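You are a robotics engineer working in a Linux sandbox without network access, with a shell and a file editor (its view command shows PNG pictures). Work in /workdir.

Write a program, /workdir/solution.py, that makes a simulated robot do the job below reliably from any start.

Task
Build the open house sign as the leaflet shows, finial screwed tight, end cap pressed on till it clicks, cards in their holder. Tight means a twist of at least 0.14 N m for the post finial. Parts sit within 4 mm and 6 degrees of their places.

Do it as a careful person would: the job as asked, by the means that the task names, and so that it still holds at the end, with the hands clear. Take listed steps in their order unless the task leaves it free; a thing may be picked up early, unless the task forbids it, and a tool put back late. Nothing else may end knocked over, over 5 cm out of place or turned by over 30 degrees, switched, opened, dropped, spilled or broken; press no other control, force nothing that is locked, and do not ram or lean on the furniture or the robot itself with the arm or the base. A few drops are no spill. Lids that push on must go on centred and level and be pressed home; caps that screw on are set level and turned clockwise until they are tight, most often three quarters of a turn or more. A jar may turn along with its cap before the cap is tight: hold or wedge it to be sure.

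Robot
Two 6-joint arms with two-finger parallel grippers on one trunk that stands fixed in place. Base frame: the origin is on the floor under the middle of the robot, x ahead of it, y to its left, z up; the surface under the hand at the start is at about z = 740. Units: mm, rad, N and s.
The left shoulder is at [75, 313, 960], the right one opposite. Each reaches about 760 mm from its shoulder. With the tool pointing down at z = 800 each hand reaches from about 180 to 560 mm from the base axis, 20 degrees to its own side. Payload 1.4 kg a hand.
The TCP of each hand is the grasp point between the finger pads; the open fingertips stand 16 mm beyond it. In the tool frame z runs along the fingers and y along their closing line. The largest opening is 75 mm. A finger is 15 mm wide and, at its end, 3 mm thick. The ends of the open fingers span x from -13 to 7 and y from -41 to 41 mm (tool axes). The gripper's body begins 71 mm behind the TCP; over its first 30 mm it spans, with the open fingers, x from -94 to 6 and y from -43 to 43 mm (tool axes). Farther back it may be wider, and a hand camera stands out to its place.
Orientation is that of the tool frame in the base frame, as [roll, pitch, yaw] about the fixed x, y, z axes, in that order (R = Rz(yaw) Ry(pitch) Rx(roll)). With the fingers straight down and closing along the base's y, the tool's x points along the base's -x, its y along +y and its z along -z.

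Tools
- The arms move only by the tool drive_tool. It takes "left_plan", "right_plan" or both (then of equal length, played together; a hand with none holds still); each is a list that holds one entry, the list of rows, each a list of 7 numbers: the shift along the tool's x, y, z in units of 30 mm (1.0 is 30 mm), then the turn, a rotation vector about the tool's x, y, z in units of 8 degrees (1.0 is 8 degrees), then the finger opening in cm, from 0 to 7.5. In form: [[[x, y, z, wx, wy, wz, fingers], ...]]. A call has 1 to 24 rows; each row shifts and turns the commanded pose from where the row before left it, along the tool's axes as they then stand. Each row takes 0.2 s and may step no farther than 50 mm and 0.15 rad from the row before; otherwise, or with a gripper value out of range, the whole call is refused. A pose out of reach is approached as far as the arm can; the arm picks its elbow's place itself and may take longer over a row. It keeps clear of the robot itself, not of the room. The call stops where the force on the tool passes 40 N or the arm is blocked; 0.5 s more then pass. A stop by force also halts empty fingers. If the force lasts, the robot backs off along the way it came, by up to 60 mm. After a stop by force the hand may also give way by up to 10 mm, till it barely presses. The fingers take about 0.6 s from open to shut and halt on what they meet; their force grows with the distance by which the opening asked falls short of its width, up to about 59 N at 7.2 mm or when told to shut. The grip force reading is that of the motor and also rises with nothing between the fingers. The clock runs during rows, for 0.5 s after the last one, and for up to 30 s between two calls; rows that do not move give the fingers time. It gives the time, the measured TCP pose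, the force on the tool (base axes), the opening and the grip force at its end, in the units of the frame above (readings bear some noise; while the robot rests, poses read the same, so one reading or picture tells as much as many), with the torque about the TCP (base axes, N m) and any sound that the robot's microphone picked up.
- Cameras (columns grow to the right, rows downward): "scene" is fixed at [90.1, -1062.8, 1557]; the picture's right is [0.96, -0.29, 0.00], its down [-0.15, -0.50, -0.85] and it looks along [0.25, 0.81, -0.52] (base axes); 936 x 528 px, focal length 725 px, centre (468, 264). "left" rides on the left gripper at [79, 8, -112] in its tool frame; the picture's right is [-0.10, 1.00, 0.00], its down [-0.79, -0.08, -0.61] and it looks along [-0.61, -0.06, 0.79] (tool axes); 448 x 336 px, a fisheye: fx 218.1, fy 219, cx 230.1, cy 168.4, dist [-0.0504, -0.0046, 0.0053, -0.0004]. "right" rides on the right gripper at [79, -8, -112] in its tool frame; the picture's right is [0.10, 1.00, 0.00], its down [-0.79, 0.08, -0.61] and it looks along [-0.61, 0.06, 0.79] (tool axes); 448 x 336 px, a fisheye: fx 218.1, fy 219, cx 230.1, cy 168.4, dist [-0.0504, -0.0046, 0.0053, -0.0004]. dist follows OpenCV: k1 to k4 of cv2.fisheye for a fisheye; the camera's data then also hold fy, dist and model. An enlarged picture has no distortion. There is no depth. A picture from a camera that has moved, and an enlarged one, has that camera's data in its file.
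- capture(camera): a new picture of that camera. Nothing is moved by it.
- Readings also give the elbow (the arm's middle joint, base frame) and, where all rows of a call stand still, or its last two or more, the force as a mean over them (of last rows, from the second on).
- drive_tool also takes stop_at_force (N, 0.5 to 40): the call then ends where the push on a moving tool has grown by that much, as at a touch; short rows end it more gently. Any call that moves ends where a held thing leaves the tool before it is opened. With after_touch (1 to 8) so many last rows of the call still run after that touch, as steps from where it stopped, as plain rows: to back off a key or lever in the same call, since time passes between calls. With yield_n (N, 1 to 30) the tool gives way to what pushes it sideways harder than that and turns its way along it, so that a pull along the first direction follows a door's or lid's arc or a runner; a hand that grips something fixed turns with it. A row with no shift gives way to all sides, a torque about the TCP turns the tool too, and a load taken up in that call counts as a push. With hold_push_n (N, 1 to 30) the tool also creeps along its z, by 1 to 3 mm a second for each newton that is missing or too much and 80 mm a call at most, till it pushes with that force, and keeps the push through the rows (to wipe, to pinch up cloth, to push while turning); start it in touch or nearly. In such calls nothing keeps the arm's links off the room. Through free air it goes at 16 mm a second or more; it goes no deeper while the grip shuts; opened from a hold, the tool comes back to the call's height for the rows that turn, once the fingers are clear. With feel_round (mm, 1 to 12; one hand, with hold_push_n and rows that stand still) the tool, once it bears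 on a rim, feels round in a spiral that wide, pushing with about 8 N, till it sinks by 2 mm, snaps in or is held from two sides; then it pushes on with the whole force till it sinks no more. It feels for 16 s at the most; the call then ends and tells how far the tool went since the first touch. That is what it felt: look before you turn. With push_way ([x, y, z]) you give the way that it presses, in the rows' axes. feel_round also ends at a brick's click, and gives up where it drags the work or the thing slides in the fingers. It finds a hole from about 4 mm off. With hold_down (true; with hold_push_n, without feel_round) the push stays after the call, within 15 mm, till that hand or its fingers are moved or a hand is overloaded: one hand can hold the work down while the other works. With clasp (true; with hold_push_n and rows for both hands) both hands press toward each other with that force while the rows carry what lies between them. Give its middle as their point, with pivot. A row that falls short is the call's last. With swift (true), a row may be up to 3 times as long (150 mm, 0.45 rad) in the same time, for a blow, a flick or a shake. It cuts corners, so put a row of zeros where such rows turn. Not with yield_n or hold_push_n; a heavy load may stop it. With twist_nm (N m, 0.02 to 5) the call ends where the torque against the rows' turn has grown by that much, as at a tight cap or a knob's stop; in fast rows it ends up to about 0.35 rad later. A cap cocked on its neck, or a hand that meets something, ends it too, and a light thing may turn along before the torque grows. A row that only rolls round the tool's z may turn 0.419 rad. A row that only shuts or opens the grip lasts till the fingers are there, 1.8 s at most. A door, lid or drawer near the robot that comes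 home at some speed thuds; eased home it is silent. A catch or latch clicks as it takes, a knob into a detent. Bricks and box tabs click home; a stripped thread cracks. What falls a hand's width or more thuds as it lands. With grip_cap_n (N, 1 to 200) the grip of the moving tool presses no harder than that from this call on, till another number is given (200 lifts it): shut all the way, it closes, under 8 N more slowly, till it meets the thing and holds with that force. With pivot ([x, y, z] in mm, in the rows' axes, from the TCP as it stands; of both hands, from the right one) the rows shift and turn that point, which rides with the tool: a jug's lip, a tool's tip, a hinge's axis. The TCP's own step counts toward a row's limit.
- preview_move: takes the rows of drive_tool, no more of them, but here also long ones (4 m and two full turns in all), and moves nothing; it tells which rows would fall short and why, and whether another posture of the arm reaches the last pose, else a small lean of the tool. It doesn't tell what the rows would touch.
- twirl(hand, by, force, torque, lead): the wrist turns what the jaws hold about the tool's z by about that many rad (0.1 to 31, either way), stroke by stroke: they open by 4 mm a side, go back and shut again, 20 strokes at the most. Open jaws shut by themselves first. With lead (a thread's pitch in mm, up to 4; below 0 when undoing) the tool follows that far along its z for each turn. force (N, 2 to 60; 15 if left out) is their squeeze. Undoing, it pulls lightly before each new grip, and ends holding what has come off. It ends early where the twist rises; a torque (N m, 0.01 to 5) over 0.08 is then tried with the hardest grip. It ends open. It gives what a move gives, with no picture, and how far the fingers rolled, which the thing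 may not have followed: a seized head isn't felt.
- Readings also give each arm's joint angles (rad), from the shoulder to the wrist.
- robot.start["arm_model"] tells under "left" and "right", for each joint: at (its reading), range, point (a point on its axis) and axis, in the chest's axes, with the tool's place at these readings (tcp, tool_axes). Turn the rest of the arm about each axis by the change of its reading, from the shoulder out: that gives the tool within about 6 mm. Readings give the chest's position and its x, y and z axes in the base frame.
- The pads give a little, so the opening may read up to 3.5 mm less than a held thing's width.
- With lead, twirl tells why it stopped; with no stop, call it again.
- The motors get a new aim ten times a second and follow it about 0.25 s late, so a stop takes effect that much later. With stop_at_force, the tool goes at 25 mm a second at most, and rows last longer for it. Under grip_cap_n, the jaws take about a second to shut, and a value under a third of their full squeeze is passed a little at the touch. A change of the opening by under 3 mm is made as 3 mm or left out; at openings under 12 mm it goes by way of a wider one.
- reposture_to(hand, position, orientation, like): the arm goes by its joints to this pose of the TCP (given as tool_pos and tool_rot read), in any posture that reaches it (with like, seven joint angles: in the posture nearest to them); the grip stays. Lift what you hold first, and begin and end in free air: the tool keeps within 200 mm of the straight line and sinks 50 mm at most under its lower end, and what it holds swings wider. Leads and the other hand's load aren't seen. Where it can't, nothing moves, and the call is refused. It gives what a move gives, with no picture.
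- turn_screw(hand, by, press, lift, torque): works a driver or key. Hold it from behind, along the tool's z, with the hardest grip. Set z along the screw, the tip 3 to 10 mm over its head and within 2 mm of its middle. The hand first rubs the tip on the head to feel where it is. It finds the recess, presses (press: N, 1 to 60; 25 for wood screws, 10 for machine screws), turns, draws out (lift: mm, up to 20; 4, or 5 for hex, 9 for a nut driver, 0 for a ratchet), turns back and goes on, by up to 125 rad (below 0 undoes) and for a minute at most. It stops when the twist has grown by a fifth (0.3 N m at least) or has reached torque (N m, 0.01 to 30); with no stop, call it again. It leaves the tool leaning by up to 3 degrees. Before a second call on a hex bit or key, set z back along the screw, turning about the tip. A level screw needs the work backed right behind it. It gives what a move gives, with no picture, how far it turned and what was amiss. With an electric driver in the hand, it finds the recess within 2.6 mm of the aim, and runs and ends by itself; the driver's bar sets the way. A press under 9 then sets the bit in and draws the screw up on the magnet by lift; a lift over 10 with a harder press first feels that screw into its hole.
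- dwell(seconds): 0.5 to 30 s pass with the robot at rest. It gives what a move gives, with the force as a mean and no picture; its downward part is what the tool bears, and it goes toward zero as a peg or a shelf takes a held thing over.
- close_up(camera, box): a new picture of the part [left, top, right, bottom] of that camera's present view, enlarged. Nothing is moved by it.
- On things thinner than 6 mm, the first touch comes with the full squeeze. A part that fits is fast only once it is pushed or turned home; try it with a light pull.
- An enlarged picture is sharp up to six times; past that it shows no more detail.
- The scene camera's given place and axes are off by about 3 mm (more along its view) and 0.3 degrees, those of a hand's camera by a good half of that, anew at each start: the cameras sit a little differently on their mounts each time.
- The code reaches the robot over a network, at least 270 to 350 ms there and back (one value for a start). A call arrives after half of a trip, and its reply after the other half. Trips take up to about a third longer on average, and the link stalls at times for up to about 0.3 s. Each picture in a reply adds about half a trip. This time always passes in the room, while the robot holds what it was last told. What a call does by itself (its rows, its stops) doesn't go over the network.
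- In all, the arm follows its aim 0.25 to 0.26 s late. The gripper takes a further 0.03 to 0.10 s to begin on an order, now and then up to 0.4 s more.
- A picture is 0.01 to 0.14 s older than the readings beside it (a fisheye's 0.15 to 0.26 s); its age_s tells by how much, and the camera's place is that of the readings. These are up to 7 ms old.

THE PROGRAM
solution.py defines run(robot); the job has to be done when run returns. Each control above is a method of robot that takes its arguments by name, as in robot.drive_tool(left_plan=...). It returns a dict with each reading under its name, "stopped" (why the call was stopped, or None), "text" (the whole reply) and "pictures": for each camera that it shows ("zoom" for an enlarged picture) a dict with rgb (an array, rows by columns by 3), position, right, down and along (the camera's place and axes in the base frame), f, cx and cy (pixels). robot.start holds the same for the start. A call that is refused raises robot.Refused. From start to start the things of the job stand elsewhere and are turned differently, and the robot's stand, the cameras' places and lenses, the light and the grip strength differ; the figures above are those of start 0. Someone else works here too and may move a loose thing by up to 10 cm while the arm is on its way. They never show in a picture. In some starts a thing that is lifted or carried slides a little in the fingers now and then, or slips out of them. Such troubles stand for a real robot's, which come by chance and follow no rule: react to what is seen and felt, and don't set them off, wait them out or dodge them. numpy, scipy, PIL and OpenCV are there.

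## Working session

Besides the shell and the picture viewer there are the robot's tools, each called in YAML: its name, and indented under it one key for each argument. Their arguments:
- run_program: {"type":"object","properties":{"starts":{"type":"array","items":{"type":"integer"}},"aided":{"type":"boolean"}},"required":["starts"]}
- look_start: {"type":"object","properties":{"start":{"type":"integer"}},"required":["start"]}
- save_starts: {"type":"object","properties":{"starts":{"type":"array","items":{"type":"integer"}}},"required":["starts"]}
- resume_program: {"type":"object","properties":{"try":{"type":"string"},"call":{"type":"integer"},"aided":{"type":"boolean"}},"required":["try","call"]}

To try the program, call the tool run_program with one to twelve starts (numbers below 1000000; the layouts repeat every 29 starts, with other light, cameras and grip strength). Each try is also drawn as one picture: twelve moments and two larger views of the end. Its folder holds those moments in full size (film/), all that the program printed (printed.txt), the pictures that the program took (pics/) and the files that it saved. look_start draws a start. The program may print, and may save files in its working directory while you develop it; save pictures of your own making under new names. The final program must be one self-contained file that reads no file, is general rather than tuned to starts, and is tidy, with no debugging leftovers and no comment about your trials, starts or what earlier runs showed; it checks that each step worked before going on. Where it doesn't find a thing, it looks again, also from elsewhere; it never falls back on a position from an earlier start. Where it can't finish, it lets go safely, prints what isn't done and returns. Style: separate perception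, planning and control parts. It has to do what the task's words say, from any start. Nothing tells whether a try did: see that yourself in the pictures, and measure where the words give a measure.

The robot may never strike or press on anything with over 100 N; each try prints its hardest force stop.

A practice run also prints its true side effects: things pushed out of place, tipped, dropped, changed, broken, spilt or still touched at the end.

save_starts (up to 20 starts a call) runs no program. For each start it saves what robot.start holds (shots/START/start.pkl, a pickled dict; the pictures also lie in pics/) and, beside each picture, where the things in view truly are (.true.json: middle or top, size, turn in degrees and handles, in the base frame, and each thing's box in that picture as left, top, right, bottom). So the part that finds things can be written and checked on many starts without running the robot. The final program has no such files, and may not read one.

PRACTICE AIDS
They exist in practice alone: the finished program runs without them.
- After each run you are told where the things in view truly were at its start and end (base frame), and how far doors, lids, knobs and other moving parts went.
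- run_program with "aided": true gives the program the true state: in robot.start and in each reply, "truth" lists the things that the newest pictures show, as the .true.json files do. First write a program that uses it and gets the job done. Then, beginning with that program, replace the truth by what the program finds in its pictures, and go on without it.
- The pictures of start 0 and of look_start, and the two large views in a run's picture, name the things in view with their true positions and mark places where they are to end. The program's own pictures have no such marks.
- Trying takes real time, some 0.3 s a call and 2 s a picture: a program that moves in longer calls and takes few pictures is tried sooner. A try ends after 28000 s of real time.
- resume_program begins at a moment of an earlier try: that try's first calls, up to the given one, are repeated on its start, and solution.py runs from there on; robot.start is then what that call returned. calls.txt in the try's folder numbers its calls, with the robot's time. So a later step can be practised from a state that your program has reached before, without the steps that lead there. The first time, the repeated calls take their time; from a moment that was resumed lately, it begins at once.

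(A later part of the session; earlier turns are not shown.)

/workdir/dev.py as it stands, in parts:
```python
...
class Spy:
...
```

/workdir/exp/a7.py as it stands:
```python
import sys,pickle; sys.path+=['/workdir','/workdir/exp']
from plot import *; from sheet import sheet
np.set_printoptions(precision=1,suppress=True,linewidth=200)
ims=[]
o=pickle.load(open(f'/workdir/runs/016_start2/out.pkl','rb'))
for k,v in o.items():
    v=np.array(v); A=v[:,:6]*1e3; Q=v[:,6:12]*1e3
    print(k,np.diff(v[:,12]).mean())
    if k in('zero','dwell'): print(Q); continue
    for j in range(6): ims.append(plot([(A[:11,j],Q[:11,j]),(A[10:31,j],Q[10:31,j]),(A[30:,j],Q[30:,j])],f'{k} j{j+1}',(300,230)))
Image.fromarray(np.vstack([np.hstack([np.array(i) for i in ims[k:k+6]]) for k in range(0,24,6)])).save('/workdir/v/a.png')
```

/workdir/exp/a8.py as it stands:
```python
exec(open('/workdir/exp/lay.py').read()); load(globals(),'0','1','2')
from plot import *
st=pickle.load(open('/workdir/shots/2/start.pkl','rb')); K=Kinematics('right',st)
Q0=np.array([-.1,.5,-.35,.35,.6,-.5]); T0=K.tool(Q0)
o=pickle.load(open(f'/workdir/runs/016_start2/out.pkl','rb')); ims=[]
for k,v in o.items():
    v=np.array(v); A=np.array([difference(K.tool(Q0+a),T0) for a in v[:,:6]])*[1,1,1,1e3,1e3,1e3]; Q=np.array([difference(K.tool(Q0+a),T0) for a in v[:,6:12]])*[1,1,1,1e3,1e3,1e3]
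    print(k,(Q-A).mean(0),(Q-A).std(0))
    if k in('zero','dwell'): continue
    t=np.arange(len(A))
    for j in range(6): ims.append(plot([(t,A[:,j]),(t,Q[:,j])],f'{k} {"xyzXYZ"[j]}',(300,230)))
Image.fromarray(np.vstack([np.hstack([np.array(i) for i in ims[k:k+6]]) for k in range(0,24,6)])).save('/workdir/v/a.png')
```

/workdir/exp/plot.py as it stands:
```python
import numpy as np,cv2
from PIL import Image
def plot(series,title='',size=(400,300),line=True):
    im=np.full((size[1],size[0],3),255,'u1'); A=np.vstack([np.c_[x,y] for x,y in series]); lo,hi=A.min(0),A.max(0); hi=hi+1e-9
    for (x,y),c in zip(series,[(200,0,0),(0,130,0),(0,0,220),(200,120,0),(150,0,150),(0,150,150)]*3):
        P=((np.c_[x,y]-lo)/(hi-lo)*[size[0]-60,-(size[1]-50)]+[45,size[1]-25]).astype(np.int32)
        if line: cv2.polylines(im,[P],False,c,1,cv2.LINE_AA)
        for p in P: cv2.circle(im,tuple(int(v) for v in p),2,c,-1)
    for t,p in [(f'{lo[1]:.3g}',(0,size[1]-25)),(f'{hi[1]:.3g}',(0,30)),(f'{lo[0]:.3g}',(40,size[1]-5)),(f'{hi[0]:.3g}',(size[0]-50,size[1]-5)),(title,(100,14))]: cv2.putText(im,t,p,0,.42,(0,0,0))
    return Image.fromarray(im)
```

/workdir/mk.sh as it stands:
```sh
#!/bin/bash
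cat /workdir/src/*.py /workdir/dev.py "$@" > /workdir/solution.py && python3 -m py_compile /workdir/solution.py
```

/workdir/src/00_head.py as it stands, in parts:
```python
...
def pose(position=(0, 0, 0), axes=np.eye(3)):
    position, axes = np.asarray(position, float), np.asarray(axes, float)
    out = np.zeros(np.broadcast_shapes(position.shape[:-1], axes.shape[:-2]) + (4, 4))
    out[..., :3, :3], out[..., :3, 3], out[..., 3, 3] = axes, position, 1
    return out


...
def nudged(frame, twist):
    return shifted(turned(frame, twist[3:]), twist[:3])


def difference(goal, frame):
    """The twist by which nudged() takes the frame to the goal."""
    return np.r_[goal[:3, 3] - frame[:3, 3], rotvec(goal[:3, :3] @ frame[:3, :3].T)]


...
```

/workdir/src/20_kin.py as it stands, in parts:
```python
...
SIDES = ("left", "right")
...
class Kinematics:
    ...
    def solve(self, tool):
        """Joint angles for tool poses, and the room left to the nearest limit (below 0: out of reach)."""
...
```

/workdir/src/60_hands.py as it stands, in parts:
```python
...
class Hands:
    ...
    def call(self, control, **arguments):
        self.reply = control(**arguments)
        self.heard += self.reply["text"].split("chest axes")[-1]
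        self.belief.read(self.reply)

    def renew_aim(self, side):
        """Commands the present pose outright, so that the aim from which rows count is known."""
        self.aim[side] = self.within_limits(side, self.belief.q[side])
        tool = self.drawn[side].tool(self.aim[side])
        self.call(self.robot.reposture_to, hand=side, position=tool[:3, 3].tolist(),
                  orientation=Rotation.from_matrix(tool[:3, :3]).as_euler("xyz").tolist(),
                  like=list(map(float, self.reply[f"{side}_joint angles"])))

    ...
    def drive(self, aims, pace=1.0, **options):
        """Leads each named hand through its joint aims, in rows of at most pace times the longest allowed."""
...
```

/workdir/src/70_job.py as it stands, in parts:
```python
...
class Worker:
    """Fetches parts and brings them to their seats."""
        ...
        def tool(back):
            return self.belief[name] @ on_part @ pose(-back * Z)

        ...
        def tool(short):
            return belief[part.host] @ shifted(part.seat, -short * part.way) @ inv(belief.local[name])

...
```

View /workdir/v/a.png

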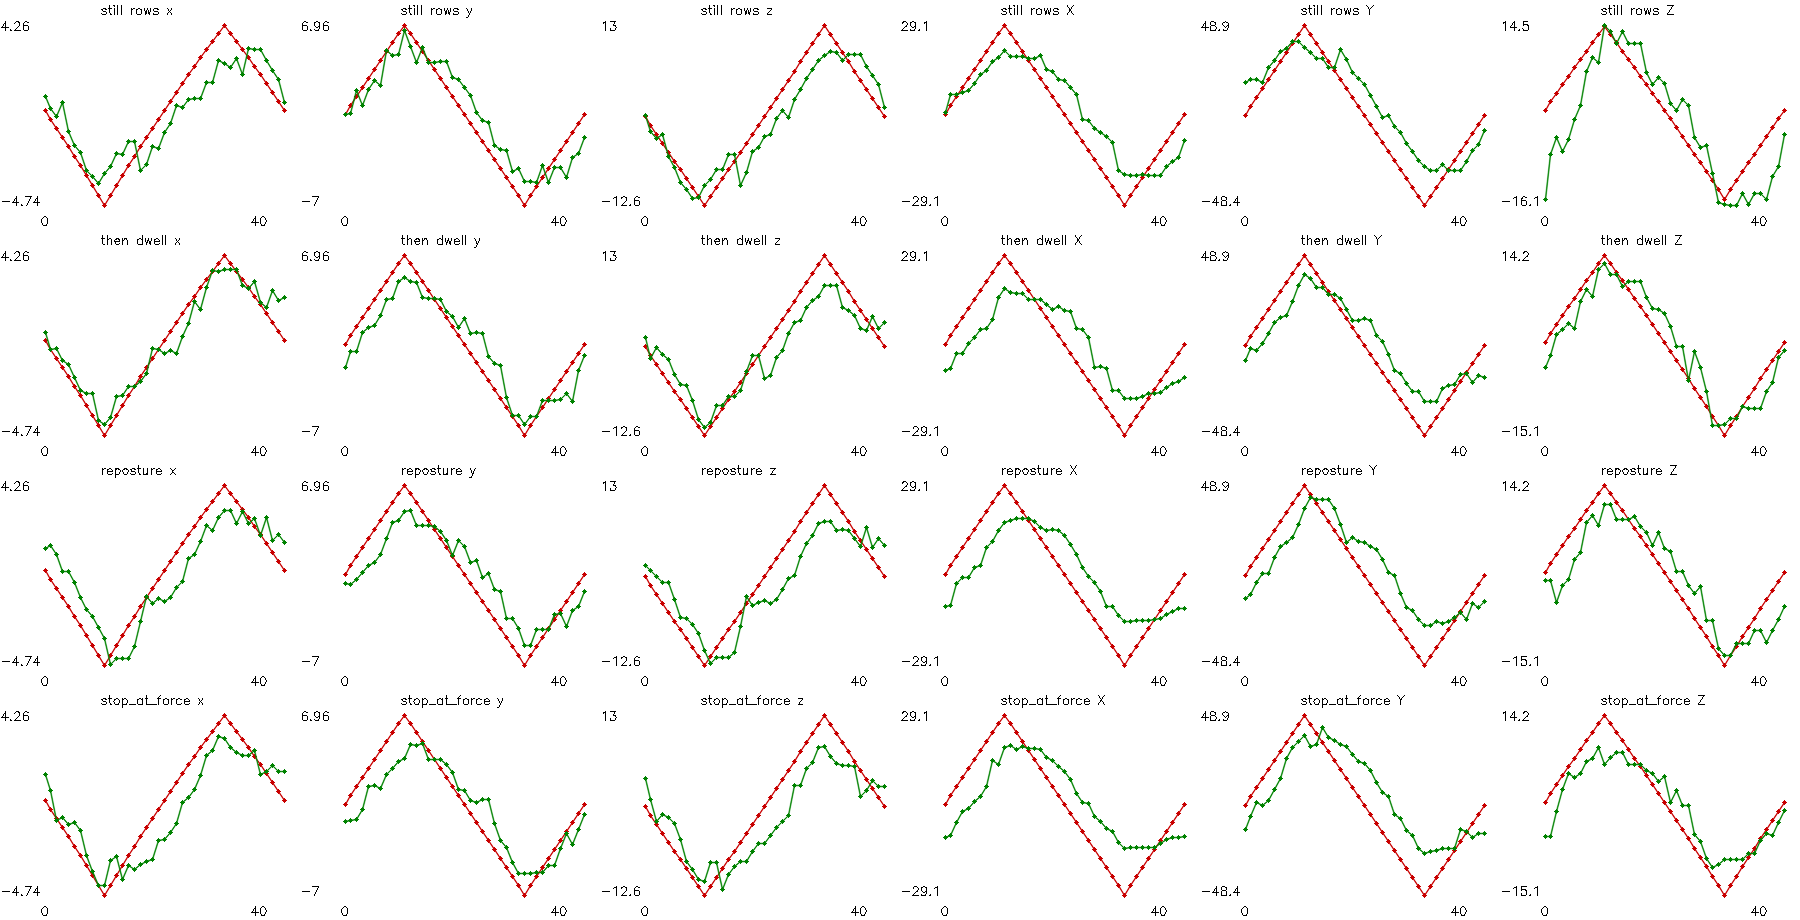

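```bash
cd /workdir && cat > exp/r3.py <<'EOF'
def run(robot):
    w=Worker(Spy(robot)); B=w.belief; H=w.hands; h='right'
    for s in SIDES: H.renew_aim(s)
    Q=np.array([-.1,.5,-.35,.35,.6,-.5]); K=H.drawn[h]; T0=K.tool(Q)
    H.drive({h:[Q,Q]})
    out={}
    def rec(k): out.setdefault(k,[]).append(np.r_[H.aim[h]-Q,B.q[h]-Q,H.reply['time_s']])
    seq=list(range(0,10))+list(range(10,-10,-1))+list(range(-10,1))
    for name,tw in [('shift',[.5,.5,-1,0,0,0]),('shift2',[.5,.5,-1,0,0,0]),('small shift',[.1,.1,.2,0,0,0]),('turn',[0,0,0,0,.003,0])]:
        for k in seq: H.drive({h:[K.solve(nudged(T0,k*np.array(tw)))[0]]}); rec(name)
    pickle.dump(out,open('out.pkl','wb'))
EOF
./mk.sh exp/r3.py; sed -i 's/016_/017_/' exp/a7.py exp/a8.py
```

```text
(no output)
```

run_program:
  starts: [2]
  aided: true

```text
start 2: the program ran to its end; ended at 176 s after 167 calls; force stops 0; side effects: none; picture: runs/017_start2/film.png
truly, at the start (base frame, mm): sign post middle [326.0, 30.0, 754.0], turned -89.0 degrees; sign arm middle [377.0, -297.0, 754.0], turned -92.0 degrees; brass locking peg middle [591.0, -171.0, 760.0], turned -18.0 degrees; hanging sign panel middle [498.0, 202.0, 806.0], turned -58.0 degrees; rider strip middle [448.0, 202.0, 764.0], turned -58.0 degrees; card holder middle [530.0, -337.0, 754.0], turned 94.0 degrees; sales card pack middle [286.0, -137.0, 765.0], turned -83.0 degrees; arm end cap middle [442.0, -439.0, 749.0], turned 175.0 degrees; post finial middle [295.0, -342.0, 755.0], turned -139.0 degrees; sign base middle [470.0, -125.0, 768.0], turned -90.0 degrees; sign parts rack middle [462.0, 180.0, 749.0], turned -58.0 degrees
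truly, at the end (base frame, mm): sign post middle [326.0, 30.0, 754.0], turned -89.0 degrees; sign arm middle [377.0, -297.0, 754.0], turned -92.0 degrees; brass locking peg middle [591.0, -171.0, 760.0], turned -18.0 degrees; hanging sign panel middle [498.0, 202.0, 806.0], turned -58.0 degrees; rider strip middle [448.0, 202.0, 764.0], turned -58.0 degrees; card holder middle [530.0, -337.0, 754.0], turned 94.0 degrees; sales card pack middle [286.0, -137.0, 765.0], turned -83.0 degrees; arm end cap middle [442.0, -439.0, 749.0], turned 175.0 degrees; post finial middle [295.0, -342.0, 755.0], turned -139.0 degrees; sign leaflet middle [724.0, -353.0, 873.0], turned -90.0 degrees; sign parts rack middle [462.0, 180.0, 749.0], turned -58.0 degrees; sign base middle [470.0, -125.0, 768.0], turned -90.0 degrees
```

```bash
cd /workdir && python3 exp/a7.py
```

```text
shift 1.05
shift2 1.0325000000000002
small shift 1.0275000000000003
turn 1.0449999999999995
```

View /workdir/v/a.png

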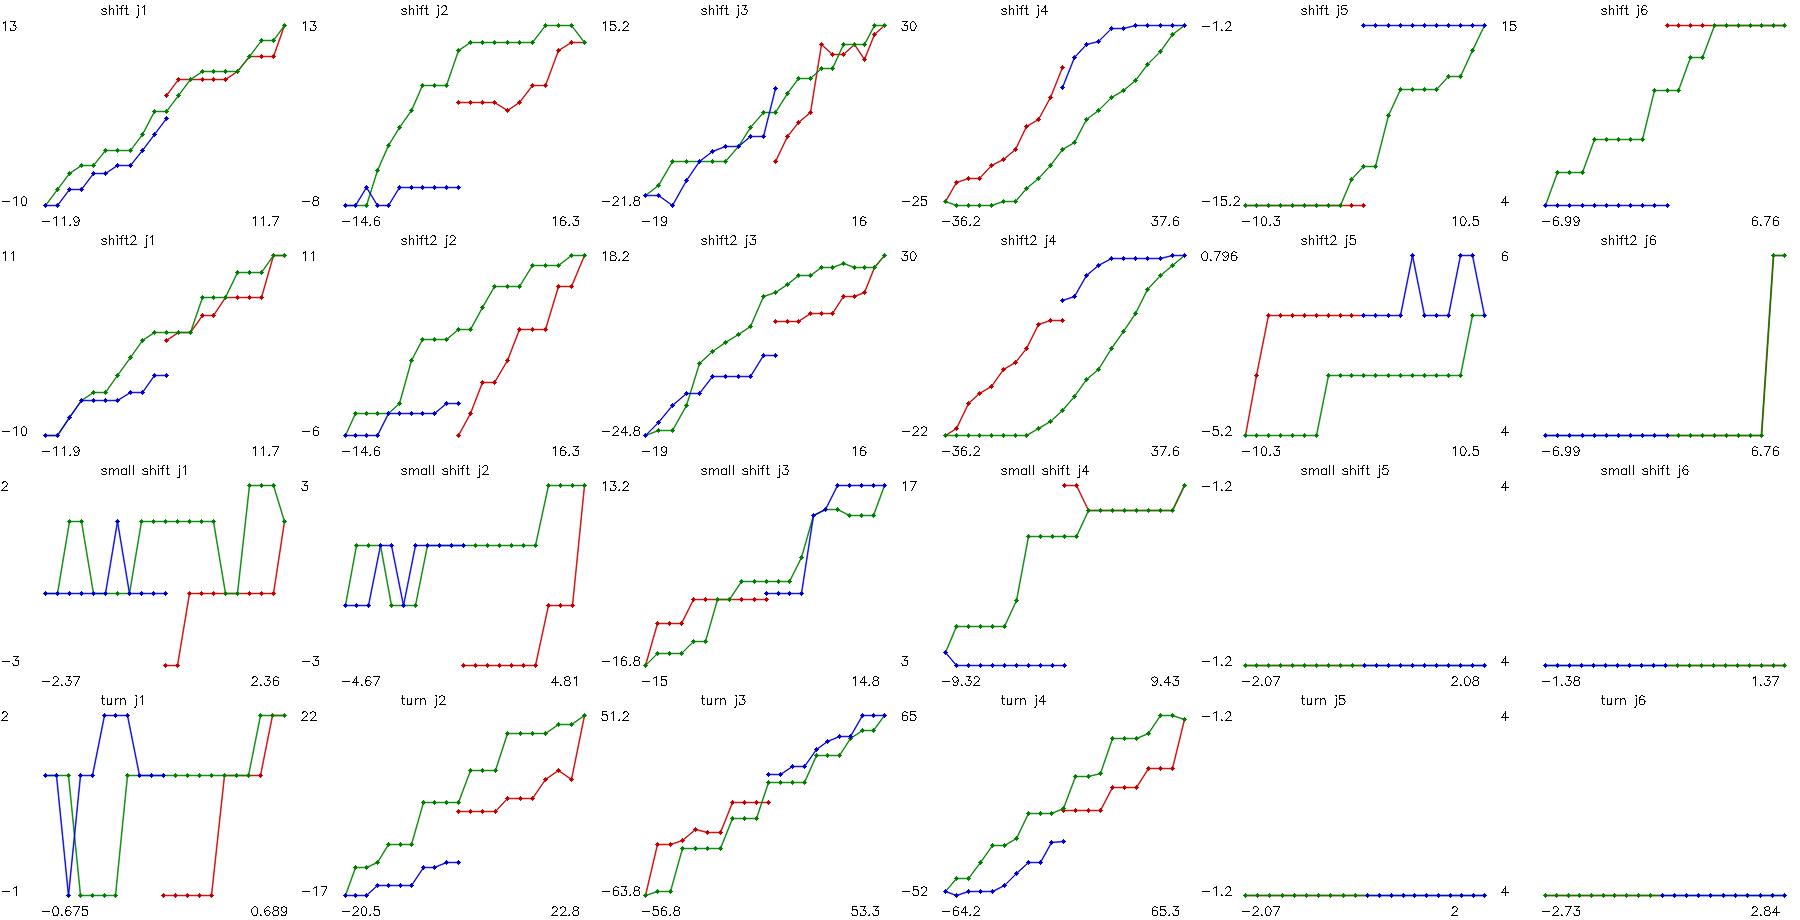

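```bash
cd /workdir && cat > exp/r3.py <<'EOF'
def run(robot):
    w=Worker(Spy(robot)); B=w.belief; H=w.hands; h='right'
    for s in SIDES: H.renew_aim(s)
    Q=np.array([-.1,.5,-.35,.35,.6,-.5]); K=H.drawn[h]; T0=K.tool(Q)
    H.drive({h:[Q,Q]})
    out={}
    def rec(k): out.setdefault(k,[]).append(np.r_[H.aim[h]-Q,B.q[h]-Q,H.reply['time_s']])
    def repost(q):
        tool=K.tool(q); H.aim[h]=q; like=np.zeros(7); like[K.READ_INDEX]=q*K.signs+K.READ_ZERO
        H.call(H.robot.reposture_to,hand=h,position=tool[:3,3].tolist(),orientation=Rotation.from_matrix(tool[:3,:3]).as_euler('xyz').tolist(),like=like.tolist())
    seq=list(range(0,10))+list(range(10,-10,-1))+list(range(-10,1))
    for name,st in [('a',[.5,1,1,2,2,2]),('b',[.5,1,1,2,2,2]),('c',[.3,.6,-.6,1.3,-1.3,1.3]),('d',[1,2,-3,4,4,4])]:
        t=time.time()
        for k in seq: repost(Q+k*np.array(st)/1000); rec(name)
        print(time.time()-t,difference(K.tool(B.q[h]),pose(H.reply[h+'_tool_pos'],Rotation.from_euler('xyz',H.reply[h+'_tool_rot']).as_matrix()))*[1,1,1,1e3,1e3,1e3])
    print(H.reply['text'])
    pickle.dump(out,open('out.pkl','wb'))
EOF
./mk.sh exp/r3.py; sed -i 's/017_/018_/' exp/a7.py exp/a8.py
```

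```text
(no output)
```

run_program:
  starts: [2]
  aided: true

```text
start 2: the program ran to its end; ended at 175 s after 167 calls; force stops 0; side effects: none; picture: runs/018_start2/film.png
truly, at the start (base frame, mm): sign post middle [326.0, 30.0, 754.0], turned -89.0 degrees; sign arm middle [377.0, -297.0, 754.0], turned -92.0 degrees; brass locking peg middle [591.0, -171.0, 760.0], turned -18.0 degrees; hanging sign panel middle [498.0, 202.0, 806.0], turned -58.0 degrees; rider strip middle [448.0, 202.0, 764.0], turned -58.0 degrees; card holder middle [530.0, -337.0, 754.0], turned 94.0 degrees; sales card pack middle [286.0, -137.0, 765.0], turned -83.0 degrees; arm end cap middle [442.0, -439.0, 749.0], turned 175.0 degrees; post finial middle [295.0, -342.0, 755.0], turned -139.0 degrees; sign base middle [470.0, -125.0, 768.0], turned -90.0 degrees; sign parts rack middle [462.0, 180.0, 749.0], turned -58.0 degrees
truly, at the end (base frame, mm): sign post middle [326.0, 30.0, 754.0], turned -89.0 degrees; sign arm middle [377.0, -297.0, 754.0], turned -92.0 degrees; brass locking peg middle [591.0, -171.0, 760.0], turned -18.0 degrees; hanging sign panel middle [498.0, 202.0, 806.0], turned -58.0 degrees; rider strip middle [448.0, 202.0, 764.0], turned -58.0 degrees; card holder middle [530.0, -337.0, 754.0], turned 94.0 degrees; sales card pack middle [286.0, -137.0, 765.0], turned -83.0 degrees; arm end cap middle [442.0, -439.0, 749.0], turned 175.0 degrees; post finial middle [295.0, -342.0, 755.0], turned -139.0 degrees; sign leaflet middle [724.0, -353.0, 873.0], turned -90.0 degrees; sign parts rack middle [462.0, 180.0, 749.0], turned -58.0 degrees; sign base middle [470.0, -125.0, 768.0], turned -90.0 degrees
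20.38804531097412 [ 0.1   0.82  0.5   1.19 -2.02  0.85]
20.852815628051758 [ 0.21  0.62 -0.13 -0.75  0.14  0.68]
19.915448665618896 [-0.02 -0.01 -0.28 -0.1   0.43  1.2 ]
19.92495369911194 [ 0.2  -0.06 -0.1   0.15 -0.83 -0.99]
time_s: 174.5
left_tool_pos: [268.2, 47.7, 963.8]
left_tool_rot: [-3.131, 0.0, 3.131]
left_contact_force: [-0.2, -0.1, 0.4]
left_torque: [-0.04, -0.01, -0.01]
left_finger_gap: 75.1
left_grip_force: 0.0
left_joint angles: [0.782, 0.321, 0.0, 1.515, 1.299, 1.562, 0.771]
left_elbow: [133.2, 227.2, 1211.2]
right_tool_pos: [640.8, -283.7, 1075.4]
right_tool_rot: [-2.662, 1.115, -2.068]
right_contact_force: [-0.4, -0.5, 1.4]
right_torque: [-0.05, -0.03, -0.03]
right_finger_gap: 75.1
right_grip_force: 0.1
right_joint angles: [-0.101, 0.494, 0.0, 1.23, 0.335, 0.981, -0.51]
right_elbow: [204.3, -315.0, 1192.9]
chest position: [-0.0, 0.1, 960.0]
chest axes: [[1.0, 0.0, 0.0], [0.0, 1.0, 0.0], [0.0, 0.0, 1.0]]
```

```bash
cd /workdir && python3 exp/a7.py; cat runs/018*/printed.txt
```

```text
a 1.03
b 1.0325
c 1.0325000000000002
d 1.0299999999999998
20.38804531097412 [ 0.1   0.82  0.5   1.19 -2.02  0.85]
20.852815628051758 [ 0.21  0.62 -0.13 -0.75  0.14  0.68]
19.915448665618896 [-0.02 -0.01 -0.28 -0.1   0.43  1.2 ]
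19.92495369911194 [ 0.2  -0.06 -0.1   0.15 -0.83 -0.99]
time_s: 174.5
left_tool_pos: [268.2, 47.7, 963.8]
left_tool_rot: [-3.131, 0.0, 3.131]
left_contact_force: [-0.2, -0.1, 0.4]
left_torque: [-0.04, -0.01, -0.01]
left_finger_gap: 75.1
left_grip_force: 0.0
left_joint angles: [0.782, 0.321, 0.0, 1.515, 1.299, 1.562, 0.771]
left_elbow: [133.2, 227.2, 1211.2]
right_tool_pos: [640.8, -283.7, 1075.4]
right_tool_rot: [-2.662, 1.115, -2.068]
right_contact_force: [-0.4, -0.5, 1.4]
right_torque: [-0.05, -0.03, -0.03]
right_finger_gap: 75.1
right_grip_force: 0.1
right_joint angles: [-0.101, 0.494, 0.0, 1.23, 0.335, 0.981, -0.51]
right_elbow: [204.3, -315.0, 1192.9]
chest position: [-0.0, 0.1, 960.0]
chest axes: [[1.0, 0.0, 0.0], [0.0, 1.0, 0.0], [0.0, 0.0, 1.0]]
```

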